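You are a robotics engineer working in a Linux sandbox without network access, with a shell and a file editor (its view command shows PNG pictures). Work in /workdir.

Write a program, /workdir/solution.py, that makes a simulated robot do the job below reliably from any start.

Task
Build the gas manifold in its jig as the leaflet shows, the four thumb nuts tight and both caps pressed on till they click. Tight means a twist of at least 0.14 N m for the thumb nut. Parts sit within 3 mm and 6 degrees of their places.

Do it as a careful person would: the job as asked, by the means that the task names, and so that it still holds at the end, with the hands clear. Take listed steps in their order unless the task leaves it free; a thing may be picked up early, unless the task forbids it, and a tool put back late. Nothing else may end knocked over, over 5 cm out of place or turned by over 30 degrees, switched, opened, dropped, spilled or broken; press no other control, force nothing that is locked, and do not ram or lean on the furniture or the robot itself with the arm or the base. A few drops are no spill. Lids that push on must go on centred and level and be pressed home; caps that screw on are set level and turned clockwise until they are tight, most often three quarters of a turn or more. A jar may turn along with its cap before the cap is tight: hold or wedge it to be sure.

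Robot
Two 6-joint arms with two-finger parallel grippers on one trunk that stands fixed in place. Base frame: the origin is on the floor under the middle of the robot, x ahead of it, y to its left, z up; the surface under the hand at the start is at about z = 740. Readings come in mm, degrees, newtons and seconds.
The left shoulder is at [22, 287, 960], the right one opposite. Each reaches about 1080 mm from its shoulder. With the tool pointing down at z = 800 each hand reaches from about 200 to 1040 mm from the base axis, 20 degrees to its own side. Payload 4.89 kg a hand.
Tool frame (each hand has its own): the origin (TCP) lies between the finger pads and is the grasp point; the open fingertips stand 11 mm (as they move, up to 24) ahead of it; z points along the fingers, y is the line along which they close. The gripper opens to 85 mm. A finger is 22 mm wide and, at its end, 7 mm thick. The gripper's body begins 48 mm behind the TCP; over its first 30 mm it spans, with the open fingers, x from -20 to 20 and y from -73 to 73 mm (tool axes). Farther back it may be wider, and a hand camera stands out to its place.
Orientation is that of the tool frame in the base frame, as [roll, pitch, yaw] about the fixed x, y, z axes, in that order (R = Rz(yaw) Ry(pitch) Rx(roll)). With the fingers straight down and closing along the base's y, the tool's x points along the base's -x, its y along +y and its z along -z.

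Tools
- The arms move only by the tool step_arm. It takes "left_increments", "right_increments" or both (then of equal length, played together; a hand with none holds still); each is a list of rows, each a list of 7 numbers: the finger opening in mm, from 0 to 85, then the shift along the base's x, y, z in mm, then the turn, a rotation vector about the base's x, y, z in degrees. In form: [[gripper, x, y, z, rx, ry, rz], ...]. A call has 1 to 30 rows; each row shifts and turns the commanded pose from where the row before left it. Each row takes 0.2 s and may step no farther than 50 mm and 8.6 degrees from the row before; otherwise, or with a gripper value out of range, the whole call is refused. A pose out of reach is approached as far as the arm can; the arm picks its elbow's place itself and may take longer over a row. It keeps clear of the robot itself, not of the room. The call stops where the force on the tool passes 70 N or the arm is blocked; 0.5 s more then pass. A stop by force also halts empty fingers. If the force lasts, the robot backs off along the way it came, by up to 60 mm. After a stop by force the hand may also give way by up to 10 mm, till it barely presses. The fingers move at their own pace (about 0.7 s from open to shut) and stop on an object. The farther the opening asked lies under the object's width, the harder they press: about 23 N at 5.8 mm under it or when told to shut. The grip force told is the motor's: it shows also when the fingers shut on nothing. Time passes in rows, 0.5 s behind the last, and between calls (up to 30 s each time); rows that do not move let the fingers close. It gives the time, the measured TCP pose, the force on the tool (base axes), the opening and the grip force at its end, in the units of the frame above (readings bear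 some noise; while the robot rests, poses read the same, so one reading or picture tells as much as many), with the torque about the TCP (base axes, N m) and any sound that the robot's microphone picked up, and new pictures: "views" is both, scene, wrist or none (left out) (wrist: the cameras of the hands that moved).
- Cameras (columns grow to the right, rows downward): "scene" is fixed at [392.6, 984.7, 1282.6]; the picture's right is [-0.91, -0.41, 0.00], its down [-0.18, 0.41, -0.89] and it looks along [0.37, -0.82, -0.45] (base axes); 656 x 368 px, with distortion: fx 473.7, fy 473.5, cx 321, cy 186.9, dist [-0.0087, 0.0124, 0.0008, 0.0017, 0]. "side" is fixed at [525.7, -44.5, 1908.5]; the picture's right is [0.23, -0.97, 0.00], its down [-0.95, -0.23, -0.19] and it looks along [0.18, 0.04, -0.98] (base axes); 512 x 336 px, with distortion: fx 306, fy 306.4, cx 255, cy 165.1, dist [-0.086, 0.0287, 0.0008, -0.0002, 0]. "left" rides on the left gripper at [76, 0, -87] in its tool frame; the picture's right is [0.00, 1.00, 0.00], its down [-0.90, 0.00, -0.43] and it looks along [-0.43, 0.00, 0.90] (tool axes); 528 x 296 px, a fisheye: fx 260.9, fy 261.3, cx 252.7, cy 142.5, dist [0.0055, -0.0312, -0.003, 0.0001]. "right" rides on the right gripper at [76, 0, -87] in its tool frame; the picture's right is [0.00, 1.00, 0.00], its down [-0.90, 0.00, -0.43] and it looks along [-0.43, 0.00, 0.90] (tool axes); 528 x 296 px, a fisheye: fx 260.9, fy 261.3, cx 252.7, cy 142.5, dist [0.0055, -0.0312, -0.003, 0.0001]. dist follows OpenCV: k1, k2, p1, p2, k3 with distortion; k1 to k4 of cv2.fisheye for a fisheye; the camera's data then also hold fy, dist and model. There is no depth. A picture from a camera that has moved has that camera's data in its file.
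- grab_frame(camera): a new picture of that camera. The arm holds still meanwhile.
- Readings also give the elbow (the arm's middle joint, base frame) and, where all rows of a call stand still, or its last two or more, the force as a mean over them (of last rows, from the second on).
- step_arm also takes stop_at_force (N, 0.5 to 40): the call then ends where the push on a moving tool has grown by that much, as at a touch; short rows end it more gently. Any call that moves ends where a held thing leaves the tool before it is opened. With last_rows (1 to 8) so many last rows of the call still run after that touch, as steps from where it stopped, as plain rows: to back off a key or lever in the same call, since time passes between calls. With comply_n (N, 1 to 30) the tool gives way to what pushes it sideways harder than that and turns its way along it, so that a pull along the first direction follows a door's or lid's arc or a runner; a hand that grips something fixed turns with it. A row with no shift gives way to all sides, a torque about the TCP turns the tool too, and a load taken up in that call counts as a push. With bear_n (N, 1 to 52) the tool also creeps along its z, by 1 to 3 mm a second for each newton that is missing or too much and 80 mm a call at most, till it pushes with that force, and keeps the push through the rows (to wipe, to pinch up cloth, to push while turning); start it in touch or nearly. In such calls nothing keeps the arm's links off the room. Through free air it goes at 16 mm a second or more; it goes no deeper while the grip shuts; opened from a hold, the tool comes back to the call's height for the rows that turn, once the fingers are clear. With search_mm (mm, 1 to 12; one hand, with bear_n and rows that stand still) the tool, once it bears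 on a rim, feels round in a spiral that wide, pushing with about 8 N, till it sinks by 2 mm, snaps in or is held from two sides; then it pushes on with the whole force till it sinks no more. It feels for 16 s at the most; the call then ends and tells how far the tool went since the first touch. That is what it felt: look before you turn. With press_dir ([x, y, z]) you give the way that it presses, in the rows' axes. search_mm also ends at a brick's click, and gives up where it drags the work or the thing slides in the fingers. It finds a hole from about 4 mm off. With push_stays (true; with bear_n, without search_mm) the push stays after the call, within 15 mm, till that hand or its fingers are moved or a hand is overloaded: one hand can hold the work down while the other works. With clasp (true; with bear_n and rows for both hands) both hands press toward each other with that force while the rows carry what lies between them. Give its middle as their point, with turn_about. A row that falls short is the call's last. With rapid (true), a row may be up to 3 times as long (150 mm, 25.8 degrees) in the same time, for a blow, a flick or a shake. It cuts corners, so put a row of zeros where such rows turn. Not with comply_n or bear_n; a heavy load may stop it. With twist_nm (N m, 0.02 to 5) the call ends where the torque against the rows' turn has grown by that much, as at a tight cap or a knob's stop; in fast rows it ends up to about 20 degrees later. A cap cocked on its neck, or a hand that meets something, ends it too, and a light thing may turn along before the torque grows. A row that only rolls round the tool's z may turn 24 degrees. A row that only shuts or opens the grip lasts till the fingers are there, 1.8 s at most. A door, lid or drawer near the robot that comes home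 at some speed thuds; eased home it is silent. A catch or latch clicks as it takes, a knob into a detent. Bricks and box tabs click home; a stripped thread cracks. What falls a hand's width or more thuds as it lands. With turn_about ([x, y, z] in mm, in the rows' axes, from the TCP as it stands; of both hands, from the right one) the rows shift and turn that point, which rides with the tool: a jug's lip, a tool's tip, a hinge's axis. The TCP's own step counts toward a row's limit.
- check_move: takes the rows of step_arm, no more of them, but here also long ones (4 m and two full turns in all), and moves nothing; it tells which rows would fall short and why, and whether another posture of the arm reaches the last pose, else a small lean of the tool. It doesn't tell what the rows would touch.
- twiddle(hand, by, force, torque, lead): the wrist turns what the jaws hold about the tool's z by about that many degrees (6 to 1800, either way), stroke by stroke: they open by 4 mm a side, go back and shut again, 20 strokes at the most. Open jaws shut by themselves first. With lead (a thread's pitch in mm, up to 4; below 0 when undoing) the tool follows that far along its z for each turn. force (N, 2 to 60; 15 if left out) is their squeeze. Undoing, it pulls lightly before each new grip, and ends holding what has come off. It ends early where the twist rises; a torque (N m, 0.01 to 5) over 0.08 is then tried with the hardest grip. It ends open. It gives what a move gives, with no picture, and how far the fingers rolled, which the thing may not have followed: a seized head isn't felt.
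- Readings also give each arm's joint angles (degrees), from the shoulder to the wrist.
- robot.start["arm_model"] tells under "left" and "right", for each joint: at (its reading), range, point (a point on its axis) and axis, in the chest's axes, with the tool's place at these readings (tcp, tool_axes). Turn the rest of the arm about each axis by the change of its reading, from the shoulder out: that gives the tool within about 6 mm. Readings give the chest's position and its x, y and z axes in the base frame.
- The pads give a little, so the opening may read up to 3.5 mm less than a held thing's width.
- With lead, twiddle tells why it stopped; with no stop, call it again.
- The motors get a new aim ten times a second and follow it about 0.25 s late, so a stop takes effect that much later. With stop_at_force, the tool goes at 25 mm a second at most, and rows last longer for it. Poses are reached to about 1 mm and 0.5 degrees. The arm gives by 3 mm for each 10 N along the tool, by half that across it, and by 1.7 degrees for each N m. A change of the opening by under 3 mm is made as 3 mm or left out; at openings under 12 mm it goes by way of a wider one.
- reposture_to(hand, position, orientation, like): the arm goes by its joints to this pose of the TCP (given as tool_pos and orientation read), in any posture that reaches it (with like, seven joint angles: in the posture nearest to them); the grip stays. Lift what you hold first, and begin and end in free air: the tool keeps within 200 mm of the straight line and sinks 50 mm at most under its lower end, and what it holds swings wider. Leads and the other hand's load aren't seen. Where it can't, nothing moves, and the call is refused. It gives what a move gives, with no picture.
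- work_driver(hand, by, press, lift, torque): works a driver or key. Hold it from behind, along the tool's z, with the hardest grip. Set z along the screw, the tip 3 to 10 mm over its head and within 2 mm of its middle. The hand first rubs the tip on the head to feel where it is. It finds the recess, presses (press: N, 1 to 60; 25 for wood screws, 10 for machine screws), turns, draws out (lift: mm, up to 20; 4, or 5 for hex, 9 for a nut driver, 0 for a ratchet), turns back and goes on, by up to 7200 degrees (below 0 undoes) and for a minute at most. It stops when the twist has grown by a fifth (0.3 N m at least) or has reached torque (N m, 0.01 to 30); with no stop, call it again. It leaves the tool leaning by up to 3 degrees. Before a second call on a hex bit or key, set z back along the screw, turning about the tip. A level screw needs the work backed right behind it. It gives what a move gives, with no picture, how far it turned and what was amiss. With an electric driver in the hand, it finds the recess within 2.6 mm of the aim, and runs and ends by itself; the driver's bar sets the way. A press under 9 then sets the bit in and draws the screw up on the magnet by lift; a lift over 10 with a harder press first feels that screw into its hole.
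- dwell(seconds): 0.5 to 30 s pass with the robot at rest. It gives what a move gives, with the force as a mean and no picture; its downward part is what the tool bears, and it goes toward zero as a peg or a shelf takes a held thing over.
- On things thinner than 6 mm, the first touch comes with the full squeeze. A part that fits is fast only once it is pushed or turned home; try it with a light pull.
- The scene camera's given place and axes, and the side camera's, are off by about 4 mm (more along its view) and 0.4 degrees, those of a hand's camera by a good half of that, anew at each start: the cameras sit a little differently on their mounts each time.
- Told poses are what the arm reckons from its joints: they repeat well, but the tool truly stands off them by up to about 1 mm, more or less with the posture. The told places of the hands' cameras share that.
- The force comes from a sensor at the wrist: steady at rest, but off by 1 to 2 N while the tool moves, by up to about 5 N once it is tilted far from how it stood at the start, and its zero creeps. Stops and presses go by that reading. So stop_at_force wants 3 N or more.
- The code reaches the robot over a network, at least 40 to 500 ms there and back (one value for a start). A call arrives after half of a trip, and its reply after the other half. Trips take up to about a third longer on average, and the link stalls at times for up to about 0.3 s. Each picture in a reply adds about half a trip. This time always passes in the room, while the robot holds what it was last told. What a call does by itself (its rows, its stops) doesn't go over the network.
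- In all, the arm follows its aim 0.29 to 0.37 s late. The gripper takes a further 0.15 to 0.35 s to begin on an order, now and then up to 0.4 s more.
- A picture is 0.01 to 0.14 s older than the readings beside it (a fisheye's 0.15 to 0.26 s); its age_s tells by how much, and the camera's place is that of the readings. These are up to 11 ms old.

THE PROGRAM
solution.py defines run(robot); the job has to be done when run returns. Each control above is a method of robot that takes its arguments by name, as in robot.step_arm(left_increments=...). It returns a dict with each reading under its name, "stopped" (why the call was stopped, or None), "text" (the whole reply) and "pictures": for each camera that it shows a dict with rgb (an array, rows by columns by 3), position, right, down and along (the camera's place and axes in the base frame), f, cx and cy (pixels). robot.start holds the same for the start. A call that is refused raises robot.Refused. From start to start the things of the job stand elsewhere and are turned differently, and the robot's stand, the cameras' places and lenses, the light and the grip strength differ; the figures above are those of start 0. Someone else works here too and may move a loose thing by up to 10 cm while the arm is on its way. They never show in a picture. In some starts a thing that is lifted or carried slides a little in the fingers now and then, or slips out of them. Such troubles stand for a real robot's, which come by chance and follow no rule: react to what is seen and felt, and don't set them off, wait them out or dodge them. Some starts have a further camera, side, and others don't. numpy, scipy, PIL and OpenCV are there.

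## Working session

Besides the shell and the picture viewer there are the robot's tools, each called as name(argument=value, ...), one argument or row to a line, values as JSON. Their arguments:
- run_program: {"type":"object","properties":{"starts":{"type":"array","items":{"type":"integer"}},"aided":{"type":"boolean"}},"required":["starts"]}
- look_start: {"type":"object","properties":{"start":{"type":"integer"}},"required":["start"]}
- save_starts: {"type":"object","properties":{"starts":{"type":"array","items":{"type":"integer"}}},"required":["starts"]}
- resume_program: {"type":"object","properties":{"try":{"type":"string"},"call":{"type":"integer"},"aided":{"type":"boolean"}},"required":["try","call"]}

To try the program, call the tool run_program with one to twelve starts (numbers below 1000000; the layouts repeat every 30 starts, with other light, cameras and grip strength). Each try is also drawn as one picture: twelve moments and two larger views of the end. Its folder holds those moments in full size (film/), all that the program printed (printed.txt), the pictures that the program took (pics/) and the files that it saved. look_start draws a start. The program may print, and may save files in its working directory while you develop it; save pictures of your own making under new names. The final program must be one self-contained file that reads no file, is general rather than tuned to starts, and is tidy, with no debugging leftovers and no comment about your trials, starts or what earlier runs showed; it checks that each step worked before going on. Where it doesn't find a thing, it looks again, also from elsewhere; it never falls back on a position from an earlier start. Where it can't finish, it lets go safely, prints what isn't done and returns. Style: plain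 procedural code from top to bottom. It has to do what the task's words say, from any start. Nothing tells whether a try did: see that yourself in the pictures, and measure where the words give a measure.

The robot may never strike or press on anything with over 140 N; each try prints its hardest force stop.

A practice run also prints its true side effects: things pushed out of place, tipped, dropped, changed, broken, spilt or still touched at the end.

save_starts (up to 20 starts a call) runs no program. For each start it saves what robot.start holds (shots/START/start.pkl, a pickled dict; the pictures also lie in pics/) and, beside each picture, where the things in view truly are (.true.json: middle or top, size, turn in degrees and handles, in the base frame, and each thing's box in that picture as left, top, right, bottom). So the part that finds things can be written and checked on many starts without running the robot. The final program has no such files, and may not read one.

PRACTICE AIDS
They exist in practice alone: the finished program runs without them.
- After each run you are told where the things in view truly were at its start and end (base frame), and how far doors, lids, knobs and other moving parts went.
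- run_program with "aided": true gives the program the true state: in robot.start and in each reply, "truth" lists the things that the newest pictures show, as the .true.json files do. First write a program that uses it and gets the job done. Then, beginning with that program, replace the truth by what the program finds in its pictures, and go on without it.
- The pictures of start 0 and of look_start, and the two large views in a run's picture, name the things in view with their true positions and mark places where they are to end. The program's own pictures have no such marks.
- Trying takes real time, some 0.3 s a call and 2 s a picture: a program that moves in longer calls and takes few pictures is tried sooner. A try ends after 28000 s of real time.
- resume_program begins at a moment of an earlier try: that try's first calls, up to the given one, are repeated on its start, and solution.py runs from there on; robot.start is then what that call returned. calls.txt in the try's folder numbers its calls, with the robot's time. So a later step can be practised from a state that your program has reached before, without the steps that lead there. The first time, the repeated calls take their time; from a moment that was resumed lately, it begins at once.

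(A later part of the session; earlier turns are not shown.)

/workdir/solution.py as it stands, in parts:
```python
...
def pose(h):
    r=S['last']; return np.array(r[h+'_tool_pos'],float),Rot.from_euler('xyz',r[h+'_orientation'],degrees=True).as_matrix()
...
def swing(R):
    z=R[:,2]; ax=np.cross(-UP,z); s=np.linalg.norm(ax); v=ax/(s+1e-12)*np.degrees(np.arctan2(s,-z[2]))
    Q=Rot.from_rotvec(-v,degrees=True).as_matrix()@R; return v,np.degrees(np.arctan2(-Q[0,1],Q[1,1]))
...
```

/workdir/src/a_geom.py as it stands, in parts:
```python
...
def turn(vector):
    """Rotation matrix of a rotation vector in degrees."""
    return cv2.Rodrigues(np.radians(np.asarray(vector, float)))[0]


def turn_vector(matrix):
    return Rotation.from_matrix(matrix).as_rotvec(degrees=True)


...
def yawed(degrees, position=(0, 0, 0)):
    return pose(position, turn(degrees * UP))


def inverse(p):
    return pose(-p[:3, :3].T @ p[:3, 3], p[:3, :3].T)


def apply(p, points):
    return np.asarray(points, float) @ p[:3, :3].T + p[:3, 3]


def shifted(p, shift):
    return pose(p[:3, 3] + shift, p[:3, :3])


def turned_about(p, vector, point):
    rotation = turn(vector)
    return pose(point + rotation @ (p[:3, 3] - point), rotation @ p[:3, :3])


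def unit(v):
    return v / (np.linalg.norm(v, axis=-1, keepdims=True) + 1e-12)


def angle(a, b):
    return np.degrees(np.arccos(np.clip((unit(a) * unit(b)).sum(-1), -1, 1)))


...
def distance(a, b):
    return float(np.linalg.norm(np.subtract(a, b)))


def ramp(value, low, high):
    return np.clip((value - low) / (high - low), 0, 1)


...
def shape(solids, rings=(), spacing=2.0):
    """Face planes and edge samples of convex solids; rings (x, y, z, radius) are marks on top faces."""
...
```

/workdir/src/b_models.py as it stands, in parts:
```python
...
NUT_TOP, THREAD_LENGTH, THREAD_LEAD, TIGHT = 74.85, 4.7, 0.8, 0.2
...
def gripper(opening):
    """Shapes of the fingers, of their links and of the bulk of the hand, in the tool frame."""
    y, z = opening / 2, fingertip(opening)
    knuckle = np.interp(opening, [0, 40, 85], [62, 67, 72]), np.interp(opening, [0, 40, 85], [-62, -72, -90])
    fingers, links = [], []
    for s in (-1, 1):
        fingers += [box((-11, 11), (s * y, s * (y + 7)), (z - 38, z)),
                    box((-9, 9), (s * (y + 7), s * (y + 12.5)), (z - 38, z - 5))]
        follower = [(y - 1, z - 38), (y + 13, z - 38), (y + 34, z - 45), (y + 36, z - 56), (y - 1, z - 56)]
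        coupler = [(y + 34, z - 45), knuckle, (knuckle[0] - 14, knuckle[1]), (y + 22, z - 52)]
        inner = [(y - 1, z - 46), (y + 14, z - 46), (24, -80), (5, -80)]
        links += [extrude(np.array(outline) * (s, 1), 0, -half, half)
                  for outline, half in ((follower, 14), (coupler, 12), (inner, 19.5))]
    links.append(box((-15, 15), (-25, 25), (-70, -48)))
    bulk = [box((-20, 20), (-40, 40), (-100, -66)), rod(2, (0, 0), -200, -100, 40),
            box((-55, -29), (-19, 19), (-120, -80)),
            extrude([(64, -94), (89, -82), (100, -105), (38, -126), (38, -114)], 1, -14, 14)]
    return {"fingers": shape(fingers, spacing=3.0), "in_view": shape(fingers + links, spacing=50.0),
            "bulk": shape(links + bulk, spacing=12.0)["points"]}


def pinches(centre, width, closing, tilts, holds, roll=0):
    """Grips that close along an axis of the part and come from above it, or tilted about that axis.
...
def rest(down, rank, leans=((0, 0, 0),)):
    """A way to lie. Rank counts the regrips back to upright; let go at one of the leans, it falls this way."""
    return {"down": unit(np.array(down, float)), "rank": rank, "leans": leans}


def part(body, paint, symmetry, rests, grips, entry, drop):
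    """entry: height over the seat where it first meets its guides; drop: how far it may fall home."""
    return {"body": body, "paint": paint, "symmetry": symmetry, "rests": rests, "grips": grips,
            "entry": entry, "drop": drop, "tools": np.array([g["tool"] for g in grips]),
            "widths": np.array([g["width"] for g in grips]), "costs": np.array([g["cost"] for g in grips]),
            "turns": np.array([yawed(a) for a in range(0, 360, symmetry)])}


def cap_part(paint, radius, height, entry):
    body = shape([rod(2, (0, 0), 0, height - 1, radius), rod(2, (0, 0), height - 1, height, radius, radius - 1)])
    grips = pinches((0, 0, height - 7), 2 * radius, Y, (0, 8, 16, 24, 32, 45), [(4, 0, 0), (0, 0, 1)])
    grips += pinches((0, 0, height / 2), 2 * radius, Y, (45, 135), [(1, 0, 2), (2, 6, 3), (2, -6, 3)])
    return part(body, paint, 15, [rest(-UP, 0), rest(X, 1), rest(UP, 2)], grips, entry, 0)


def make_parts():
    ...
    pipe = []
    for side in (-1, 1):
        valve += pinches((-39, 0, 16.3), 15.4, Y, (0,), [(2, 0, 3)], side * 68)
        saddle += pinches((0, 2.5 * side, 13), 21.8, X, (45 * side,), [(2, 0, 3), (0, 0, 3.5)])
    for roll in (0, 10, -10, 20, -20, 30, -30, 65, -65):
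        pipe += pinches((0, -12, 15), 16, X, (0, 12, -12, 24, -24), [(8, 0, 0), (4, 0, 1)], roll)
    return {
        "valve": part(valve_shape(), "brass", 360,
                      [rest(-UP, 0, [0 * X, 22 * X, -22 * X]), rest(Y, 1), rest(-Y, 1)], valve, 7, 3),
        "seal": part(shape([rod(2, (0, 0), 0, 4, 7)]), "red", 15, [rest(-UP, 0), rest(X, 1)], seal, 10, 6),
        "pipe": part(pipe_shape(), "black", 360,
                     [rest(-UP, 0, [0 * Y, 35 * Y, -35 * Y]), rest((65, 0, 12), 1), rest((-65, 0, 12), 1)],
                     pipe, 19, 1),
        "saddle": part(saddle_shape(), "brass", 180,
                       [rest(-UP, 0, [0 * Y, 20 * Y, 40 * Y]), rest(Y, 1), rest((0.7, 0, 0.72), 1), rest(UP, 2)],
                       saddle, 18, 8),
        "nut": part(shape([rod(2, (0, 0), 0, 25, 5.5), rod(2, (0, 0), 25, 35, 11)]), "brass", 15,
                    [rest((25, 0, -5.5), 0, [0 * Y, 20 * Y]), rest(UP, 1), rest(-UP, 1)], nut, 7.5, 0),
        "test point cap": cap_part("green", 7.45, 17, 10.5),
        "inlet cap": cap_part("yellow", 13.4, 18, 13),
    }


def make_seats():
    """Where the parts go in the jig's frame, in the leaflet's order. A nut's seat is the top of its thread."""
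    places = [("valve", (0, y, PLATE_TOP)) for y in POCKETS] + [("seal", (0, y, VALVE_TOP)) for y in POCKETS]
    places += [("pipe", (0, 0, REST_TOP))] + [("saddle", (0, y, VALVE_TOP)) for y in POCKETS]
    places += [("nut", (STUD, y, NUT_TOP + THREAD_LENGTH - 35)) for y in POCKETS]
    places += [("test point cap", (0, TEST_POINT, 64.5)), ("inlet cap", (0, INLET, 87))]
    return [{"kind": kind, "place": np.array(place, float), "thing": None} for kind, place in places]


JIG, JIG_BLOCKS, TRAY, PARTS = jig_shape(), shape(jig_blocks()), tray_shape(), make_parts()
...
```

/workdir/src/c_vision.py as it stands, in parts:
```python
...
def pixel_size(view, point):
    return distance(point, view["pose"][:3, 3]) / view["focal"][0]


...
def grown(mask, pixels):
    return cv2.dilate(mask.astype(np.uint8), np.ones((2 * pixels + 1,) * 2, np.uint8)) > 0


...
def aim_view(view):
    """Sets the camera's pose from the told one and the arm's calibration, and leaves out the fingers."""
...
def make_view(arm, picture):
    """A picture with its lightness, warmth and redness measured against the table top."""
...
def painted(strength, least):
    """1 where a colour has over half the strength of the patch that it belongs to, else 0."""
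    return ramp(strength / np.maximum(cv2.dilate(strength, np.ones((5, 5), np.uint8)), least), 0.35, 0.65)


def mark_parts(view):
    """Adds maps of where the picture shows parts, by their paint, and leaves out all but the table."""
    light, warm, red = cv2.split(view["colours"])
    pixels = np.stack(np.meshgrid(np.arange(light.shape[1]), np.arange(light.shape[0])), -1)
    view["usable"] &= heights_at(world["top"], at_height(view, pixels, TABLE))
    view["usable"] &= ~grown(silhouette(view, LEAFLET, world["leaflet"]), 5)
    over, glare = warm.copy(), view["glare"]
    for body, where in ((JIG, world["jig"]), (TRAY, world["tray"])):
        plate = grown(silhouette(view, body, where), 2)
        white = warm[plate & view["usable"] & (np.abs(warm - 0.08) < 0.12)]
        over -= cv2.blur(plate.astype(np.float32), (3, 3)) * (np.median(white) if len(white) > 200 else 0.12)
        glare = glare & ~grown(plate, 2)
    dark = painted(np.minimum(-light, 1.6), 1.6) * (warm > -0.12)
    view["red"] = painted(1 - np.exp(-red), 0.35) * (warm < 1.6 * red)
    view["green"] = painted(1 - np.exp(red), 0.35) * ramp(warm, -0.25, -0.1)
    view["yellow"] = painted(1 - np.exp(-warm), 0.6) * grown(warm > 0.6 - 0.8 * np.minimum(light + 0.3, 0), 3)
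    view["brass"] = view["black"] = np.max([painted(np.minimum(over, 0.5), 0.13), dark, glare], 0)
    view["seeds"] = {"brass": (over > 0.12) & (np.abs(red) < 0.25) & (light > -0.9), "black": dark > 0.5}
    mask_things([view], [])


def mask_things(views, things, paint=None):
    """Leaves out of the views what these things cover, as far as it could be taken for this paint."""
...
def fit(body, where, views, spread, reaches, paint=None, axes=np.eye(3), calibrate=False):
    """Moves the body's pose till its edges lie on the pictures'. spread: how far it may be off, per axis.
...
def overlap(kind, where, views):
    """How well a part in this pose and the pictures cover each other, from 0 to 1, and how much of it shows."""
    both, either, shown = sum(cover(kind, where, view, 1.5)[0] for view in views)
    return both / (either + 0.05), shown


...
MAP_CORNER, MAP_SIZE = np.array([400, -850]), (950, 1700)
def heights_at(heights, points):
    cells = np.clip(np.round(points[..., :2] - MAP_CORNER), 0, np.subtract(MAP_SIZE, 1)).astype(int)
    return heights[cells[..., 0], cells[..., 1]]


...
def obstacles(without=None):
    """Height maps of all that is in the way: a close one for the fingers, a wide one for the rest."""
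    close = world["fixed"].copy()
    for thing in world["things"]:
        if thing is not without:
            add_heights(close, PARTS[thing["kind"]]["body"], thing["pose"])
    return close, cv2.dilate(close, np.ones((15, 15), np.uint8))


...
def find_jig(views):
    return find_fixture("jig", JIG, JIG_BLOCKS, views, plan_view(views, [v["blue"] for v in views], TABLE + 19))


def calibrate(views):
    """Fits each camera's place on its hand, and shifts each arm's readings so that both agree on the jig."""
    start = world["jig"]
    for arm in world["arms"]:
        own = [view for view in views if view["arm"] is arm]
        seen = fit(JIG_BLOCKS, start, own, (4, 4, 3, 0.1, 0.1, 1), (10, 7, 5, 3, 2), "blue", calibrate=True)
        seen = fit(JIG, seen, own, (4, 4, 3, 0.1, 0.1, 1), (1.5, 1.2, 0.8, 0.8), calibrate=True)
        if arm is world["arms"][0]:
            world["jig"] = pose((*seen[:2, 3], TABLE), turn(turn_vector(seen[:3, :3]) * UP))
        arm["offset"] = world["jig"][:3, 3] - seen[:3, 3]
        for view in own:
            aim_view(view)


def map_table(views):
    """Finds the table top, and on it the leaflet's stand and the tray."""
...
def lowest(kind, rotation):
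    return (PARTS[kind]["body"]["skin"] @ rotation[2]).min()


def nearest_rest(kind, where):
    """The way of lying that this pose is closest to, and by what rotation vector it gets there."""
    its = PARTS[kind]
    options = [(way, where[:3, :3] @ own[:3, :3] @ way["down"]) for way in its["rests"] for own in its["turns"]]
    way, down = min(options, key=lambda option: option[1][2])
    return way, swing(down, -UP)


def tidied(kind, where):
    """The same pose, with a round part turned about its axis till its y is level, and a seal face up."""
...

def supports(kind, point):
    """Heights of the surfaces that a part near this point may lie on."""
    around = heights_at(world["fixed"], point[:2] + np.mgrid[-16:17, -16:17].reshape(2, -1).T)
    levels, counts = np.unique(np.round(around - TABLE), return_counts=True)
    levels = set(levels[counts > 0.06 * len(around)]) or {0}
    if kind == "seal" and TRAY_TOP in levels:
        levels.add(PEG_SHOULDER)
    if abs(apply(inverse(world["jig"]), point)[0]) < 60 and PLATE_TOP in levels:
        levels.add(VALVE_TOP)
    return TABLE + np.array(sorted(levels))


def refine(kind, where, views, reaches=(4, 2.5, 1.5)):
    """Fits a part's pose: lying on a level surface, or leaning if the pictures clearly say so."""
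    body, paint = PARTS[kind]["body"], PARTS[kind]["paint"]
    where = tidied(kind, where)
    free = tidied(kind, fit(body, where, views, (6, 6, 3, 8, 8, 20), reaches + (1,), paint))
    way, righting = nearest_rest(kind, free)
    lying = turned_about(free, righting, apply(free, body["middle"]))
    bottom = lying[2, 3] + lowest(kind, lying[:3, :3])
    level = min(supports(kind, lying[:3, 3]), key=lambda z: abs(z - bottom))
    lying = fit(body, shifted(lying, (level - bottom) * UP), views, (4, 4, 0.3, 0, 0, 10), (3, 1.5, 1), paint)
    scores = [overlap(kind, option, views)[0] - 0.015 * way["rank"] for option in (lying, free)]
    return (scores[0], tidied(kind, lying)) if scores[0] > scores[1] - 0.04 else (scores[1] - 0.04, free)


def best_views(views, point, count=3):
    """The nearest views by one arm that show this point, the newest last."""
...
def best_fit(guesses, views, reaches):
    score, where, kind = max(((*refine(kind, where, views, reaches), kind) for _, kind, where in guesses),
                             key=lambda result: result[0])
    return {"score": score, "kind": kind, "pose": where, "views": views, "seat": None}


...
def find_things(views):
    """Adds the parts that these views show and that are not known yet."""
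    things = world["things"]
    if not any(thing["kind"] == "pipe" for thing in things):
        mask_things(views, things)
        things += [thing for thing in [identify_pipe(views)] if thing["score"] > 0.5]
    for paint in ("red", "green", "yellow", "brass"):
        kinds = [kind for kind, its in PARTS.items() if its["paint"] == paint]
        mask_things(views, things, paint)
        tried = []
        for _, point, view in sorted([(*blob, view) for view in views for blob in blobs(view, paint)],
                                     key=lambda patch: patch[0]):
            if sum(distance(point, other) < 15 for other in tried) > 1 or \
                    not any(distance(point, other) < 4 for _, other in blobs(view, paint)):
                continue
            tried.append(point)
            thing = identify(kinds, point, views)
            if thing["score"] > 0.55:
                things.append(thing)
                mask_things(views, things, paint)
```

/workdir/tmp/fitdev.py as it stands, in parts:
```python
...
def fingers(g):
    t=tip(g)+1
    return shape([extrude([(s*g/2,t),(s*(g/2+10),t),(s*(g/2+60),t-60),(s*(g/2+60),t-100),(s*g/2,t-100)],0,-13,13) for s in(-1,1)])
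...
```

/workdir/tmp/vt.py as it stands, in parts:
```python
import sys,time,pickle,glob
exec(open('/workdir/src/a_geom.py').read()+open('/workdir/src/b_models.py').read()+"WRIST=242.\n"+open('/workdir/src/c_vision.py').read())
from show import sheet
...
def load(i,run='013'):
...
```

```bash
cd /workdir && df -h . | tail -1 && cat > src/d_arms.py <<'E'

# ---------------------------------------------------------------- moving the arms

ARM_ROOT, ARM_LENGTH, ARM_SIDE, WRIST_LINK, WRIST = np.array([60, 420, 0]), 817.2, 134.0, 100.0, 242.0
DOWN = np.diag([-1.0, 1.0, -1.0])
WRIST_BALL = 60 * unit(np.array([(0, 0, -1), (1, 0, -1), (-1, 0, -1), (0, 1, -1), (0, -1, -1), (1, 0, 0)], float))
WIDE_OPEN, GAP = 70, 9


def posture(arm, tools):
    """For tool poses: the reach to spare, the last joint's angle, the wrist's joints and the arm's heading."""
    mirror = np.array([1, arm["side"], 1])
    root = world["chest"] + ARM_ROOT * mirror
    x, z = tools[..., :3, 0] * mirror, tools[..., :3, 2] * mirror
    wrist = (tools[..., :3, 3] - root) * mirror - WRIST * z
    heading = np.arctan2(wrist[..., 1], wrist[..., 0]) + np.arcsin(ARM_SIDE / np.hypot(wrist[..., 0], wrist[..., 1]))
    ahead = np.stack([np.cos(heading), np.sin(heading), 0 * heading], -1)
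    aside = np.cross(UP, ahead)
    link = unit(np.cross(z, aside))
    joint = wrist - WRIST_LINK * link
    spare = ARM_LENGTH - np.hypot((joint * ahead).sum(-1), joint[..., 2])
    roll = np.degrees(np.arctan2((np.cross(link, x) * z).sum(-1), -(link * x).sum(-1)))
    return spare, arm["side"] * roll, np.stack([wrist, joint, joint + 127 * aside], -2) * mirror + root, ahead * mirror


def attitude(tool):
    """A tool pose as x, y, z, tilt about x, tilt about y and yaw: a form that can be interpolated."""
    tilt = swing(-UP, tool[:3, 2])
    level = turn(-tilt) @ tool[:3, :3]
    return np.r_[tool[:3, 3], tilt[:2], np.degrees(np.arctan2(-level[0, 1], level[1, 1]))]


def tools_at(attitudes):
    tilts = Rotation.from_rotvec(attitudes[:, 3:] * (1, 1, 0), degrees=True)
    yaws = Rotation.from_rotvec(attitudes[:, 3:] * UP, degrees=True)
    tools = np.tile(np.eye(4), (len(attitudes), 1, 1))
    tools[:, :3, :3], tools[:, :3, 3] = (tilts * yaws).as_matrix() @ DOWN, attitudes[:, :3]
    return tools


def hand_at(position, yaw=0, pitch=0):
    return pose(position, turn(yaw * UP) @ turn(-pitch * Y) @ DOWN)


def intrusion(heights, tools, points):
    """How deep points of the tool frame lie under a height map at the most, for each tool pose."""
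    placed = points @ np.swapaxes(tools[:, :3, :3], 1, 2) + tools[:, None, :3, 3]
    return (heights_at(heights, placed) - placed[..., 2]).max(1)


def wrist_intrusion(heights, arm, tools):
    placed = posture(arm, tools)[2][:, :, None] + WRIST_BALL
    return (heights_at(heights, placed) - placed[..., 2]).max((1, 2))


def read(reply):
    """Takes over a reply's readings, in the frame that both arms agree on."""
    for arm in world["arms"]:
        name = arm["name"]
        rotation = Rotation.from_euler("xyz", reply[name + "_orientation"], degrees=True).as_matrix()
        arm["tool"] = pose(np.array(reply[name + "_tool_pos"]) + arm["offset"], rotation)
        arm["opening"] = float(np.clip(reply[name + "_opening"], 0, 85))
        if arm["load"]:
            arm["load"]["pose"] = arm["tool"] @ arm["hold"]
    return reply


def step(arm, shifts, **options):
    """Plays rows of shifts and turns, and notices when the hand has lost its load."""
    rows = [[float(arm["grip"]), *map(float, shift)] for shift in shifts]
    reply = read(world["robot"].step_arm(**{arm["name"] + "_increments": rows}, **options))
    if arm["load"] and (arm["opening"] < arm["width"] / 2 or "held t" in (reply["stopped"] or "")):
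        thing, arm["load"] = arm["load"], None
        forget(thing)
        raise RuntimeError(f"the {thing['kind']} slipped out of the fingers")
    return reply


def set_grip(arm, opening):
    arm["grip"] = opening
    step(arm, np.zeros((1, 6)))


def follow(arm, route, stride=45.0):
    """Goes through these attitudes, starting and ending gently."""
    legs = np.diff(route, axis=0)
    efforts = np.maximum(np.linalg.norm(legs[:, :3], axis=1) / stride,
                         (np.linalg.norm(legs[:, 3:5], axis=1) + np.abs(legs[:, 5])) / 8)
    marks = np.r_[0, np.cumsum(efforts + 1e-6)]
    stages = np.linspace(0, marks[-1], int(marks[-1] // 27) + 2)
    for start, end in zip(stages, stages[1:]):
        count = int(np.ceil(end - start + 0.9)) + (end - start > 1)
        speeds = np.minimum(np.minimum(np.arange(count) + 1, count - np.arange(count)), 3)
        at = start + (end - start) * np.r_[0, np.cumsum(speeds), speeds.sum()] / speeds.sum()
        tools = tools_at(np.stack([np.interp(at, marks, column) for column in route.T], 1))
        turns = turn_vector(tools[1:, :3, :3] @ np.swapaxes(tools[:-1, :3, :3], 1, 2))
        stopped = step(arm, np.c_[np.diff(tools[:, :3, 3], axis=0), turns])["stopped"]
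        if stopped:
            raise RuntimeError(f"the {arm['name']} arm {stopped}")


def ends(arm, goal):
    """The attitudes of the tool and of the goal, with the yaw between them that the last joint can make."""
    start, end = attitude(arm["tool"]), attitude(goal)
    rolled = posture(arm, goal)[1] - posture(arm, arm["tool"])[1]
    end[5] += 360 * round((rolled - (end[5] - start[5])) / 360)
    return np.array([start, end])


def move(arm, goal, stride=20.0):
    follow(arm, ends(arm, goal), stride)


def settle(arm, goal):
    """Corrects the pose till the readings agree with the goal."""
    for _ in range(4):
        if distance(arm["tool"][:2, 3], goal[:2, 3]) < 0.3 and abs(arm["tool"][2, 3] - goal[2, 3]) < 1.5 and \
                np.linalg.norm(turn_vector(goal[:3, :3] @ arm["tool"][:3, :3].T)) < 0.5:
            return
        move(arm, goal)


def within_reach(arm, route):
    spare, _, _, ahead = posture(arm, tools_at(route))
    return route - np.c_[ahead, 0 * ahead] * np.maximum(4 - spare, 0)[:, None] * 1.1


def travel(arm, goal, margin=8.0):
    """Takes the hand over all that is in the way to the goal, or to where it is clear above the goal."""
    wide = obstacles(arm["load"])[2]
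    openings = {round(arm["opening"])} if arm["load"] else {round(arm["opening"]), round(arm["grip"])}
    points = [gripper(opening)[piece] for opening in openings for piece in ("tips", "bulk")]
    points = np.vstack(points + ([apply(arm["hold"], PARTS[arm["load"]["kind"]]["body"]["points"])]
                                 if arm["load"] else []))
    start, end = within_reach(arm, ends(arm, goal))
    span, turning = distance(start[:2], end[:2]), distance(start[3:], end[3:])
    share = np.linspace(0, 1, int(span / 10 + turning / 3) + 2)[:, None]
    above = margin + ((18 if arm["load"] else 45) - margin) * ramp(span + turning, 40, 120)
    routes = []
    for shift, twist in ((share, share), (ramp(share, 0, 0.5), ramp(share, 0.5, 1)),
                         (ramp(share, 0.5, 1), ramp(share, 0, 0.5))):
        route = within_reach(arm, start + (end - start) * np.c_[shift, shift, shift, twist, twist, twist])
        tools = tools_at(route)
        floor = route[:, 2] + np.maximum(intrusion(wide, tools, points), wrist_intrusion(wide, arm, tools))
        heights = ndimage.maximum_filter1d(floor, 5, mode="nearest") + above
        heights = (heights - 0.6 * (span + turning) * np.abs(share - share.T)).max(1)
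        route[:, 2] = np.maximum(route[:, 2], heights)
        routes.append((route[:, 2].max() + 25 * (shift is not share), within_reach(arm, route), floor[-1]))
    _, route, floor = min(routes, key=lambda option: option[0])
    stride = 32.0 if arm["load"] else 45.0
    if route[0, 2] > start[2] + 2:
        grip, arm["grip"] = arm["grip"], arm["grip"] if arm["load"] else min(arm["grip"], arm["opening"])
        move(arm, tools_at(route[:1])[0], 20.0)
        arm["grip"] = grip
    end[2] = max(end[2], floor + margin)
    route[0] = ends(arm, goal)[0]
    follow(arm, route, stride)
    if route[-1, 2] > end[2] + 2:
        move(arm, tools_at(within_reach(arm, end[None]))[0], stride)


def feel(arm, shift, force=4.0, stride=1.5):
    """Shifts the tool slowly, and tells whether it met something on the way."""
    count = int(np.ceil(np.linalg.norm(shift) / stride))
    for done in range(0, count, 30):
        if step(arm, [np.r_[shift / count, 0, 0, 0]] * min(30, count - done), stop_at_force=force)["stopped"]:
            return True
    return False


def descend(arm, goal, above, beyond, force=4.0):
    """Lines up a little above the goal and feels down to it. Gives the height that is left."""
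    way = unit(UP - goal[:3, 1] * goal[2, 1])

    def left():
        return (arm["tool"][2, 3] - goal[2, 3]) / way[2]

    move(arm, shifted(goal, max(left(), above) * way))
    if left() > above + 1 and feel(arm, (above - left()) * way, 8.0, 4.0):
        return left()
    settle(arm, shifted(goal, above * way))
    feel(arm, -(left() + beyond) * way, force)
    return left()


def press(arm, force, search):
    """Presses down, feeling round for the way in. Tells whether something snapped home."""
    reply = step(arm, np.zeros((3, 6)), bear_n=force, search_mm=search, press_dir=[0, 0, -1])
    return any(sound in str(reply.get("heard")) for sound in ("snap", "click"))


def park(arm):
    place = world["chest"] + (520, 520 * arm["side"], 40)
    if distance(arm["tool"][:3, 3], place) > 20:
        arm["grip"] = arm["grip"] if arm["load"] else 85
        travel(arm, hand_at(place))


def use(arm):
    """Gets the other arm out of this one's way."""
    for other in world["arms"]:
        if other is not arm:
            park(other)
    return arm

E
cat > src/e_plan.py <<'E'

# ---------------------------------------------------------------- choosing grips

def hand_poses(arm, its, where, maps, drop=0.0):
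    """The cost of each of a part's grips in each of its turns, for the part in this pose."""
    tools = where @ its["turns"][:, None] @ its["tools"]
    spare, roll, _, _ = posture(arm, tools)
    tilt, slope = angle(tools[..., :3, 2], -UP), np.degrees(np.arcsin(np.minimum(np.abs(tools[..., 2, 1]), 1)))
    costs = (tilt / 35) ** 2 + (slope / 10) ** 2 + 1.5 * ramp(-spare, -40, -10) + 0.4 * (roll / 120) ** 2
    costs[(spare < 9) | (np.abs(roll) > 160) | (tilt > 72) | (slope > 32)] = np.inf
    close, near, wide = maps
    for width in set(its["widths"]):
        index = np.isfinite(costs) & (its["widths"] == width)
        if index.any():
            shut, opened = gripper(round(width)), gripper(round(width + GAP * (width > 0)))
            tips = np.vstack([shut["tips"], opened["tips"]])
            depth, brush = (intrusion(heights, tools[index], tips) for heights in (close, near))
            bulk = np.maximum(intrusion(near, tools[index], opened["bulk"]), wrist_intrusion(wide, arm, tools[index]))
            clear = (depth < drop - 0.5) & (bulk < drop - 3)
            costs[index] += np.where(clear, 0.15 * np.maximum(depth + 1, 0) + 1.5 * (brush > depth + 1) * (brush > 0)
                                     + ramp(bulk, -12, -3), np.inf)
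    return costs


def seat_pose(seat, jig):
    """Where the seat's part goes. What sits on a valve follows that valve's place in its pocket."""
    under = [other["shift"] for other in world["seats"]
             if other["kind"] == "valve" != seat["kind"] != "pipe" and other["place"][1] == seat["place"][1]]
    return jig @ pose(seat["place"] + sum(under, np.zeros(3)))


def transfer(arm, thing, picks, places, where):
    """The best way for this arm to take the thing and bring it to a pose, given the costs at both ends."""
    its = PARTS[thing["kind"]]
    totals = its["costs"] + picks.min(0) + places.min(0)
    index = totals.argmin()
    start = thing["pose"] @ its["turns"][picks[:, index].argmin()]
    return {"cost": totals[index], "arm": arm, "thing": thing, "grip": its["grips"][index], "start": start,
            "pick": start @ its["tools"][index], "turn": its["turns"][places[:, index].argmin()], "goal": where}


def pick_costs(arm, thing, maps):
    """Costs of the grips on the thing as it lies; those near to how the hand stands now come cheaper."""
    its = PARTS[thing["kind"]]
    tools = thing["pose"] @ its["turns"][:, None] @ its["tools"]
    away = np.linalg.norm(tools[..., :2, 3] - arm["tool"][:2, 3], axis=-1) + \
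        angle(tools[..., :3, 0], arm["tool"][:3, 0]) + angle(tools[..., :3, 2], arm["tool"][:3, 2])
    missed = [2.0 * (np.abs(tools - tool)[..., :3, :].max((-1, -2), where=[1, 1, 1, 0] == np.ones(4), initial=0) < 0.2)
              * (np.linalg.norm(tools[..., :3, 3] - tool[:3, 3], axis=-1) < 6) for tool in world["missed"]]
    return hand_poses(arm, its, thing["pose"], maps) + ramp(away, 0, 60) + sum(missed)


def cheapest(plans):
    return min([plan for plan in plans if np.isfinite(plan["cost"])], key=lambda plan: plan["cost"], default=None)


def lying_at(kind, way, yaw, spot, lean=(0, 0, 0)):
    """The pose of a part that touches the table, with its middle over the spot."""
    rotation = turn(yaw * UP) @ turn(swing(way["down"], -UP)) @ turn(lean)
    middle = rotation @ PARTS[kind]["body"]["middle"]
    return pose((*(spot - middle[:2]), TABLE - lowest(kind, rotation)), rotation)


def plan_relay(thing, seat, picks, maps):
    """The best way to put a thing down on a free spot, from where it can go on to its seat more easily."""
    kind, its = thing["kind"], PARTS[thing["kind"]]
    now, righting = nearest_rest(kind, thing["pose"])
    rank = now["rank"] + (np.linalg.norm(righting) > 15)
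    goal, here = seat_pose(seat, world["jig"]), thing["pose"][:2, 3]
    seating = [hand_poses(arm, its, goal, maps, its["drop"]).min(0) + its["costs"] for arm in world["arms"]]
    taken = grown(maps[2] > TABLE, 10) | grown(~world["top"], 45)
    spots = np.mgrid[650:1030:22, -400:600:40].reshape(2, -1).T
    middle = goal[:2, 3] if kind == "pipe" or rank else world["chest"][:2] + (690, 0)
    spots = spots[np.argsort(np.linalg.norm(spots - middle, axis=1) + 0.5 * np.linalg.norm(spots - here, axis=1))]
    plans, tried = [], []
    for spot in spots[~heights_at(taken, spots)]:
        poses = [(way, yaw, lying_at(kind, way, yaw, spot)) for way in its["rests"] if way["rank"] < max(rank, 1)
                 for yaw in range(0, 360 if way["down"][2] > -0.99 else its["symmetry"], 30)]
        poses = [option for option in poses if not heights_at(taken, apply(option[2], its["body"]["skin"])).any()]
        if not poses or any(distance(spot, other) < 60 for other in tried):
            continue
        tried.append(spot)
        for way, yaw, lying in poses:
            onward = min((hand_poses(arm, its, lying, maps).min(0) + costs).min()
                         for arm, costs in zip(world["arms"], seating))
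            if rank:
                onward = min(onward, 12 + 10 * way["rank"])
            for lean in way["leans"] if np.isfinite(onward) else ():
                release = lying_at(kind, way, yaw, spot, lean)
                for arm, costs in picks:
                    plan = transfer(arm, thing, costs, hand_poses(arm, its, release, maps, 2.0), release)
                    plans.append(dict(plan, cost=plan["cost"] + onward + np.linalg.norm(lean) / 10, lying=lying))
        if len(tried) >= (2 if cheapest(plans) else 10):
            break
    return cheapest(plans)


def plan_for(seat):
    """The best next move towards filling the seat: straight there if possible, else by way of the table."""
    its, goal, options = PARTS[seat["kind"]], seat_pose(seat, world["jig"]), []
    for thing in loose(seat["kind"]):
        maps = obstacles(thing)
        picks = [(arm, pick_costs(arm, thing, maps)) for arm in world["arms"]]
        picks = [(arm, costs) for arm, costs in picks if np.isfinite(costs).any()]
        direct = cheapest([transfer(arm, thing, costs, hand_poses(arm, its, goal, maps, its["drop"]), goal)
                           for arm, costs in picks])
        if picks:
            rank = not on_jig(thing), not just_seen(thing), direct["cost"] if direct else np.inf
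            options.append((rank, thing, picks, maps, direct))
    easy = [option for option in options if option[0][2] < 9]
    for _, thing, picks, maps, direct in sorted(options, key=lambda option: option[0]):
        if direct and direct["cost"] < 9:
            return direct
        if on_jig(thing) or not easy:
            relay = plan_relay(thing, seat, picks, maps)
            plan = cheapest([plan for plan in (direct, relay and dict(relay, cost=relay["cost"] + 3)) if plan])
            if plan:
                return plan
    return None


def plan_tool(its, where, without=None, drop=0.0):
    """The arm and the tool pose for working on something that stays where it is."""
    maps, thing = obstacles(without), {"kind": its, "pose": where}
    plans = []
    for arm in world["arms"]:
        tools = where @ its["turns"][:, None] @ its["tools"]
        away = np.linalg.norm(tools[..., :2, 3] - arm["tool"][:2, 3], axis=-1) + \
            angle(tools[..., :3, 0], arm["tool"][:3, 0])
        costs = hand_poses(arm, its, where, maps, drop) + its["costs"] + ramp(away, 0, 300)
        plans.append({"cost": costs.min(), "arm": arm, "tool": tools.reshape(-1, 4, 4)[costs.argmin()]})
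    plan = cheapest(plans)
    if not plan:
        raise RuntimeError("no arm can get there")
    return use(plan["arm"]), plan["tool"]

E
cat > src/f_job.py <<'E'

# ---------------------------------------------------------------- keeping track of the parts

def loose(kind=None):
    return [thing for thing in world["things"] if thing["seat"] is None and kind in (None, thing["kind"])
            and not any(thing is arm["load"] for arm in world["arms"])]


def others(thing):
    return [other for other in world["things"] if other is not thing]


def forget(thing):
    world["things"], world["lost_at"] = others(thing), thing["pose"][:3, 3]
    if thing["seat"]:
        thing["seat"]["thing"] = None


def on_jig(thing):
    middle = apply(inverse(world["jig"]) @ thing["pose"], PARTS[thing["kind"]]["body"]["middle"])
    return abs(middle[0]) < 65 and -222 < middle[1] < 197


def just_seen(thing):
    return thing["views"][-1] is world["last_view"]


def look(arm):
    view = make_view(arm, world["robot"].grab_frame(camera=arm["name"])["pictures"][arm["name"]])
    if "tray" in world:
        mark_parts(view)
    world["last_view"] = view
    return view


def views_from(arm, tools):
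    use(arm)["grip"] = 85
    views = []
    for tool in tools:
        travel(arm, tool)
        views.append(look(arm))
    return views


def survey(attempt):
    """Pictures of the whole table; each further attempt takes them from other places."""
    views, shift = [], 45 * np.array([np.sin(2.2 * attempt), np.sin(1.3 * attempt), -(attempt % 2)])
    for arm, ys in zip(world["arms"], ((140, 350, 560), (-70, -250, -430))):
        places = [(690, y, 980) for y in ys] + [(850, y, 980) for y in ys[::-1]]
        views += views_from(arm, [hand_at(place + shift, 20 * np.sin(3 * attempt)) for place in places])
    return views


def update(views):
    """Forgets the loose parts that these views should show but don't, and adds what is new."""
    for thing in loose():
        mask_things(views, others(thing), PARTS[thing["kind"]]["paint"])
        near = [view for view in best_views(views, thing["pose"][:3, 3]) if pixel_size(view, thing["pose"][:3, 3]) < 2]
        score, shown = overlap(thing["kind"], thing["pose"], near) if near else (1, 0)
        if shown > 0.6 and score < 0.4:
            forget(thing)
    find_things(views)


def look_round(point):
    """Three pictures from different sides of a point."""
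    arm = world["arms"][int(point[1] < 0)]
    heading = np.degrees(np.arctan2(*posture(arm, hand_at(point))[3][1::-1]))
    tools = [hand_at((*point[:2], TABLE + 150), heading + yaw) for yaw in (-100, 0, 100)]
    tools.sort(key=lambda tool: abs(posture(arm, tool)[1] - np.sign(posture(arm, arm["tool"])[1] + 0.1) * 180))
    update(views_from(arm, tools))


def search(kind):
    """Looks for a part that is missing or can't be had: where it was last, then all over the table."""
    point, world["lost_at"] = world["lost_at"], None
    if point is not None and kind != "pipe":
        look_round(point)
        world["lost_at"] = None
    else:
        world["surveys"] += 1
        views = survey(world["surveys"])
        for thing in loose():
            forget(thing)
        find_things(views)
        world["lost_at"] = next((thing["pose"][:3, 3] for thing in sorted(loose(), key=lambda t: t["score"])), None)


def get_bearings():
    """Finds the jig, calibrates both cameras on it, and finds all else on the table."""
    views = []
    for attempt in range(3):
        views += survey(attempt)
        if find_jig(views):
            break
    else:
        raise RuntimeError("the jig wasn't found")
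    for arm in world["arms"][::-1]:
        place = apply(world["jig"], (-30, 130 * arm["side"] - 20, 140))
        views += views_from(arm, [hand_at(place, yaw * arm["side"], pitch)
                                  for yaw, pitch in ((90, -30), (0, 30), (-110, 0), (0, 0), (110, 0))])
    calibrate(views)
    for attempt in range(3, 6):
        if map_table(views):
            break
        views += survey(attempt)
    else:
        raise RuntimeError("the tray or the leaflet wasn't found")
    for view in views:
        mark_parts(view)
    find_things(views)
    world["last_view"] = None


def jig_in(view):
    """The jig's pose as this one view has it, which takes out the arm's error in this posture."""
    mask_things([view], world["things"])
    return fit(JIG, world["jig"], [view], (1.5, 1.5, 1, 0, 0, 0.1), (3, 2, 1.2, 0.8))


# ---------------------------------------------------------------- handling the parts

def inspect(plan):
    """Looks at the plan's thing from two places over it, and works out anew what it is and how it lies."""
    arm, thing = use(plan["arm"]), plan["thing"]
    aside = plan["pick"][:3, 1] * (1, 1, 0)
    aside *= -np.sign(aside @ posture(arm, plan["pick"])[3] + 1e-6)
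    arm["grip"], views = WIDE_OPEN, []
    for shift in (85 * UP + 55 * aside, 38 * UP):
        travel(arm, shifted(plan["pick"], shift))
        views.append(look(arm))
    forget(thing)
    if thing["kind"] == "pipe":
        mask_things(views, world["things"])
        thing = best_fit([(0, "pipe", thing["pose"])], views, (8, 5, 3, 1.5))
        world["things"] += [thing] if thing["score"] > 0.55 else []
    update(views)


def grasp(plan):
    """Takes the thing, and notes how it sits in the hand once the pads have centred it."""
    arm, thing, grip = plan["arm"], plan["thing"], plan["grip"]
    set_grip(arm, grip["width"] + GAP)
    left = descend(arm, plan["pick"], 10.0, 0.0, 6.0)
    if left < 3:
        set_grip(arm, 0)
    if left >= 3 or not -4 < arm["opening"] - grip["width"] < 2.5:
        world["missed"].append(plan["pick"])
        set_grip(arm, grip["width"] + GAP)
        raise RuntimeError(f"the fingers didn't get hold of the {thing['kind']}")
    hold = inverse(arm["tool"]) @ plan["start"]
    centre = apply(hold, grip["centre"])
    hold = turned_about(hold, swing(hold[:3, :3] @ grip["tool"][:3, 1], Y), centre)
    arm.update(load=thing, hold=shifted(hold, -centre * Y), width=grip["width"])


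def let_go(arm):
    """Opens the fingers a little, and draws them up off the part."""
    thing, arm["load"] = arm["load"], None
    set_grip(arm, arm["width"] + GAP)
    way = unit(UP - arm["tool"][:3, 1] * arm["tool"][2, 1])
    move(arm, tools_at(within_reach(arm, attitude(shifted(arm["tool"], 30 * way))[None]))[0])
    return thing


def put_down(plan):
    arm = plan["arm"]
    goal = plan["goal"] @ plan["turn"] @ inverse(arm["hold"])
    travel(arm, goal)
    descend(arm, goal, 6.0, 6.0)
    let_go(arm)["pose"] = plan["lying"]


def set_aside(arm, seat):
    """Puts the load down on the table, to take it afresh."""
    thing = arm["load"]
    its = PARTS[thing["kind"]]
    costs = np.full((len(its["turns"]), len(its["grips"])), np.inf)
    costs[0, np.abs(its["tools"] - inverse(arm["hold"])).sum((1, 2)).argmin()] = 0
    plan = plan_relay(thing, seat, [(arm, costs)], obstacles(thing))
    if plan:
        put_down(plan)
    else:
        feel(arm, (TABLE - arm["tool"][2, 3]) * UP)
        forget(let_go(arm))


def insert(plan, seat):
    """Feels the load into its seat and lets go of it there."""
    arm, its = plan["arm"], PARTS[seat["kind"]]
    snapped = False
    for search_width in (3, 5):
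        goal = plan["goal"] @ plan["turn"] @ inverse(arm["hold"])
        travel(arm, shifted(goal, (its["entry"] + 8) * UP))
        view = look(arm)
        jig = jig_in(view)
        check_hold(arm, view)
        goal = seat_pose(seat, jig) @ plan["turn"] @ inverse(arm["hold"])
        left = descend(arm, goal, its["entry"] + 3, 2.0)
        if left > its["drop"] + 1 or seat["kind"] not in ("valve", "seal", "pipe", "saddle"):
            snapped = press(arm, its["push"], search_width)
            left = arm["tool"][2, 3] - goal[2, 3]
        if snapped or -5 < left < its["drop"] + 2.5:
            break
        move(arm, shifted(arm["tool"], (its["entry"] + 8 - left) * UP))
    else:
        raise RuntimeError(f"the {seat['kind']} didn't go into its seat")
    seat.update(thing=let_go(arm), snapped=snapped)
    seat["thing"].update(seat=seat, pose=seat_pose(seat, world["jig"]))
    return arm


def check_hold(arm, view):
    pass


def shows_seated(arm, seat):
    """Whether a picture shows the seat's part in its place. A valve's place in its pocket is noted."""
    its, thing = PARTS[seat["kind"]], seat["thing"]
    arm["grip"] = WIDE_OPEN
    travel(arm, shifted(arm["tool"], 15 * UP))
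    view = look(arm)
    jig = jig_in(view)
    mask_things([view], others(thing), its["paint"])
    meant = seat_pose(seat, jig)
    seen = fit(its["body"], meant, [view], (2, 2, 0.2, 0.3, 0.3, 1.5), (4, 2.5, 1.5, 1), its["paint"])
    error = inverse(meant) @ seen
    score = overlap(seat["kind"], seen, [view])[0]
    if seat["kind"] == "valve":
        seat["shift"] = np.clip(error[:3, 3], -0.6, 0.6) * (1, 1, 0)
    return score > 0.6 and np.linalg.norm(error[:3, 3]) < 2.2 and np.linalg.norm(turn_vector(error[:3, :3])) < 4


def height_error(seat, point, force=5.0):
    """Touches a point of the seat's part with the shut fingers. Gives how much too high it stands."""
    arm, goal = plan_tool(PROBE, seat_pose(seat, world["jig"]) @ pose(point), drop=1.5)
    arm["grip"] = 0
    travel(arm, shifted(goal, 14 * UP))
    goal = shifted(goal, (jig_in(look(arm)) - world["jig"])[:3, 3])
    left = descend(arm, goal, 6.0, 4.0, force)
    move(arm, shifted(arm["tool"], 12 * UP))
    return left


def tighten(seat):
    """Screws a nut down till the twist rises to the torque."""
    arm, goal = plan_tool(TWIST, seat_pose(seat, world["jig"]), seat["thing"])
    arm["grip"] = 22 + GAP + 2
    travel(arm, shifted(goal, 20 * UP))
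    goal = shifted(goal, (jig_in(look(arm)) - world["jig"])[:3, 3])
    if descend(arm, goal, 12.0, 0.0, 6.0) > 3:
        return False
    turned, stops = 0.0, 0
    while stops < 2 and turned < 360 * (THREAD_LENGTH / THREAD_LEAD + 3):
        settle(arm, shifted(goal, -min(turned / 360 * THREAD_LEAD, THREAD_LENGTH) * UP))
        reply = read(world["robot"].twiddle(hand=arm["name"], by=720, lead=THREAD_LEAD, torque=TIGHT))
        turned += abs(reply["fingers rolled"])
        stops = stops + 1 if "torque" in (reply["stopped"] or "") else 0
    move(arm, shifted(arm["tool"], 25 * UP))
    return stops == 2


def finish(arm, seat):
    """Does what is left to do once a part is in its seat, and tells whether all is well."""
    kind = seat["kind"]
    if kind in ("valve", "seal"):
        return shows_seated(arm, seat)
    if kind == "pipe":
        return all(abs(height_error(seat, (0, y, 23), 8.0)) < 2.5 for y in (75, -75))
    if kind == "saddle":
        return abs(height_error(seat, (0, 0, 23), 8.0)) < 2.3
    if kind == "nut":
        return tighten(seat) and abs(height_error(seat, (0, 0, 35)) + THREAD_LENGTH) < 2.3
    top = (0, 0, PARTS[kind]["body"]["skin"][:, 2].max())
    return abs(height_error(seat, top, 5.0 if seat["snapped"] else 30.0)) < 2.3


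def advance(seat):
    """Makes one move towards filling the seat."""
    plan = plan_for(seat)
    if not plan:
        return search(seat["kind"])
    arm, thing = plan["arm"], plan["thing"]
    if not (just_seen(thing) and thing["views"][-1]["arm"] is arm
            and distance(plan["pick"][:2, 3], arm["tool"][:2, 3]) < 25
            and np.linalg.norm(turn_vector(plan["pick"][:3, :3] @ arm["tool"][:3, :3].T)) < 25):
        return inspect(plan)
    world["last_view"] = None
    grasp(plan)
    if "lying" in plan:
        return put_down(plan)
    if not finish(insert(plan, seat), seat):
        forget(seat["thing"])
        raise RuntimeError(f"the {seat['kind']} doesn't sit right")
    seat["done"] = True
    print(f"{seat['kind']} at {seat['place'][1]:.0f} mm: done")


def recover(seat):
    """After a mishap: puts down what the hands hold, and lifts them clear."""
    for arm in world["arms"]:
        if arm["load"]:
            set_aside(arm, seat)
        if arm["tool"][2, 3] < TABLE + 120:
            move(arm, tools_at(within_reach(arm, attitude(shifted(arm["tool"], 30 * UP))[None]))[0])


def run(robot):
    world.clear()
    world.update(robot=robot, things=[], seats=make_seats(), missed=[], lost_at=None, last_view=None, surveys=0,
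                 chest=np.array(robot.start["chest position"], float), fixed=np.full(MAP_SIZE, TABLE, np.float32),
                 arms=[{"name": name, "side": side, "offset": np.zeros(3), "mount": np.eye(4), "table": None,
                        "grip": 85, "load": None} for name, side in (("left", 1), ("right", -1))])
    read(robot.start)
    get_bearings()
    for seat in world["seats"]:
        troubled = False
        for _ in range(30):
            try:
                if troubled:
                    recover(seat)
                troubled = False
                advance(seat)
            except (RuntimeError, robot.Refused) as trouble:
                print(trouble)
                troubled = True
            if seat["done"]:
                break
        else:
            break
    for arm in world["arms"]:
        park(arm)
    print("not done:", [seat["kind"] for seat in world["seats"] if not seat["done"]])
E
python - <<'E'
s=open('/workdir/src/b_models.py').read()
s=s.replace('''    return {"fingers": shape(fingers, spacing=3.0), "in_view"''','''    return {"tips": shape(fingers, spacing=3.5)["points"], "in_view"''')
s=s.replace('''def part(body, paint, symmetry, rests, grips, entry, drop):
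    """entry: height over the seat where it first meets its guides; drop: how far it may fall home."""
    return {"body": body, "paint": paint, "symmetry": symmetry, "rests": rests, "grips": grips,
            "entry": entry, "drop": drop, "tools": np.array([g["tool"] for g in grips]),
            "widths": np.array([g["width"] for g in grips]), "costs": np.array([g["cost"] for g in grips]),
            "turns": np.array([yawed(a) for a in range(0, 360, symmetry)])}
''','''def grip_table(grips, symmetry):
    return {"grips": grips, "symmetry": symmetry, "turns": np.array([yawed(a) for a in range(0, 360, symmetry)]),
            **{key + "s": np.array([grip[key] for grip in grips]) for key in ("tool", "width", "cost")}}


def part(body, paint, symmetry, rests, grips, entry, drop, push):
    """entry: height over the seat where it meets its guides; drop: how far it may fall home; push: newtons."""
    return dict(grip_table(grips, symmetry), body=body, paint=paint, rests=rests, entry=entry, drop=drop, push=push)
''')
s=s.replace('grips, entry, 0)','grips, entry, 0, 22)').replace('valve, 7, 3)','valve, 7, 2, 10)').replace('seal, 10, 6)','seal, 10, 4, 6)').replace('pipe, 19, 1)','pipe, 19, 1, 12)').replace('saddle, 18, 8)','saddle, 18, 7.5, 8)').replace('nut, 7.5, 0)','nut, 7.5, 0, 6)')
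s=s.replace('''    return [{"kind": kind, "place": np.array(place, float), "thing": None} for kind, place in places]''','''    return [{"kind": kind, "place": np.array(place, float), "thing": None, "shift": np.zeros(3), "done": False}
            for kind, place in places]''')
s+='''PROBE = grip_table([grip for tilt in (0, 3, 6) for grip in pinches((0, 0, 0), 0, Y, (tilt,), [(-0.19 * tilt, 0, tilt)])], 30)
TWIST = grip_table([grip for tilt in (0, 1.5, 3) for grip in pinches((0, 0, 30), 22, Y, (tilt,), [(3.5, 0, tilt)])], 30)

'''
open('/workdir/src/b_models.py','w').write(s)
s=open('/workdir/src/c_vision.py').read()
s=s.replace('''    """Height maps of all that is in the way: a close one for the fingers, a wide one for the rest."""''','''    """Height maps of all that is in the way: as it is, widened by a little, and widened by more."""''')
s=s.replace('''    return close, cv2.dilate(close, np.ones((15, 15), np.uint8))''','''    return [cv2.dilate(close, np.ones((size, size), np.uint8)) for size in (1, 5, 15)]''')
s=s.replace('''        for view in own:
            aim_view(view)


def map_table''','''        arm["tool"] = shifted(arm["tool"], arm["offset"])
        for view in own:
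            aim_view(view)


def map_table''')
s=s.replace('''    view["red"] = painted(1 - np.exp(-red), 0.35) * (warm < 1.6 * red)
''','''    view["red"] = painted(1 - np.exp(-red), 0.35) * (warm < 1.6 * red)
    for outline in cv2.findContours((view["red"] > 0.9).astype(np.uint8), cv2.RETR_EXTERNAL, cv2.CHAIN_APPROX_SIMPLE)[0]:
        cv2.fillConvexPoly(view["red"], cv2.convexHull(outline), 1)
''')
s=s.replace('''    return (scores[0], tidied(kind, lying)) if scores[0] > scores[1] - 0.04 else (scores[1] - 0.04, free)''','''    middle = apply(lying, body["middle"])
    propped = len(supports(kind, middle, body["radius"])) > 1 or any(
        np.linalg.norm(apply(thing["pose"], PARTS[thing["kind"]]["body"]["points"]) - middle, axis=1).min()
        < body["radius"] + 3 for thing in world["things"])
    scores[1] -= 0.03 + 0.02 * pixel_size(views[-1], middle) if propped else 0.2
    return (scores[0], tidied(kind, lying)) if scores[0] > scores[1] else (scores[1], free)''')
s=s.replace('''def supports(kind, point):''','''def supports(kind, point, radius=16):''')
s=s.replace('''point[:2] + np.mgrid[-16:17, -16:17].reshape(2, -1).T)''','''point[:2] + radius * np.mgrid[-1:1:31j, -1:1:31j].reshape(2, -1).T)''')
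s=s.replace('''levels[counts > 0.06 * len(around)]''','''levels[counts > 0.05 * len(around)]''')
s=s.replace('''            if thing["score"] > 0.55:
                things.append(thing)''','''            wanted = sum(seat["kind"] == thing["kind"] for seat in world["seats"]) > \\
                sum(other["kind"] == thing["kind"] for other in things)
            if thing["score"] > (0.55 if wanted else 0.72) and thing["shown"] > 0.45:
                things.append(thing)''')
s=s.replace('''    return {"score": score, "kind": kind, "pose": where, "views": views, "seat": None}''','''    shown = max(overlap(kind, where, [view])[1] for view in views)
    return {"score": score, "shown": shown, "kind": kind, "pose": where, "views": views, "seat": None}''')
open('/workdir/src/c_vision.py','w').write(s)
E
cat > src/z_dev.py <<'E'


# ---------------------------------------------------------------- DEV ONLY
import pickle, time, traceback
np.set_printoptions(precision=1, suppress=True, linewidth=200)
DEV = {"calls": [], "clock": 0, "truth": [], "pics": 0, "log": None}
NAME={'manifold pipe':'pipe','stud valve':'valve','spigot seal':'seal','pipe saddle':'saddle','thumb nut':'nut','test point cap':'test point cap','inlet dust cap':'inlet cap'}
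def log(*a):
    if DEV["log"] is None: DEV["log"] = open(DEV.get("logname", "log.txt"), "w")
    print(f"[{DEV['clock']:.0f} c{len(DEV['calls'])} p{DEV['pics']}]", *a, file=DEV["log"], flush=True)
class Rec:
    def __init__(s, robot):
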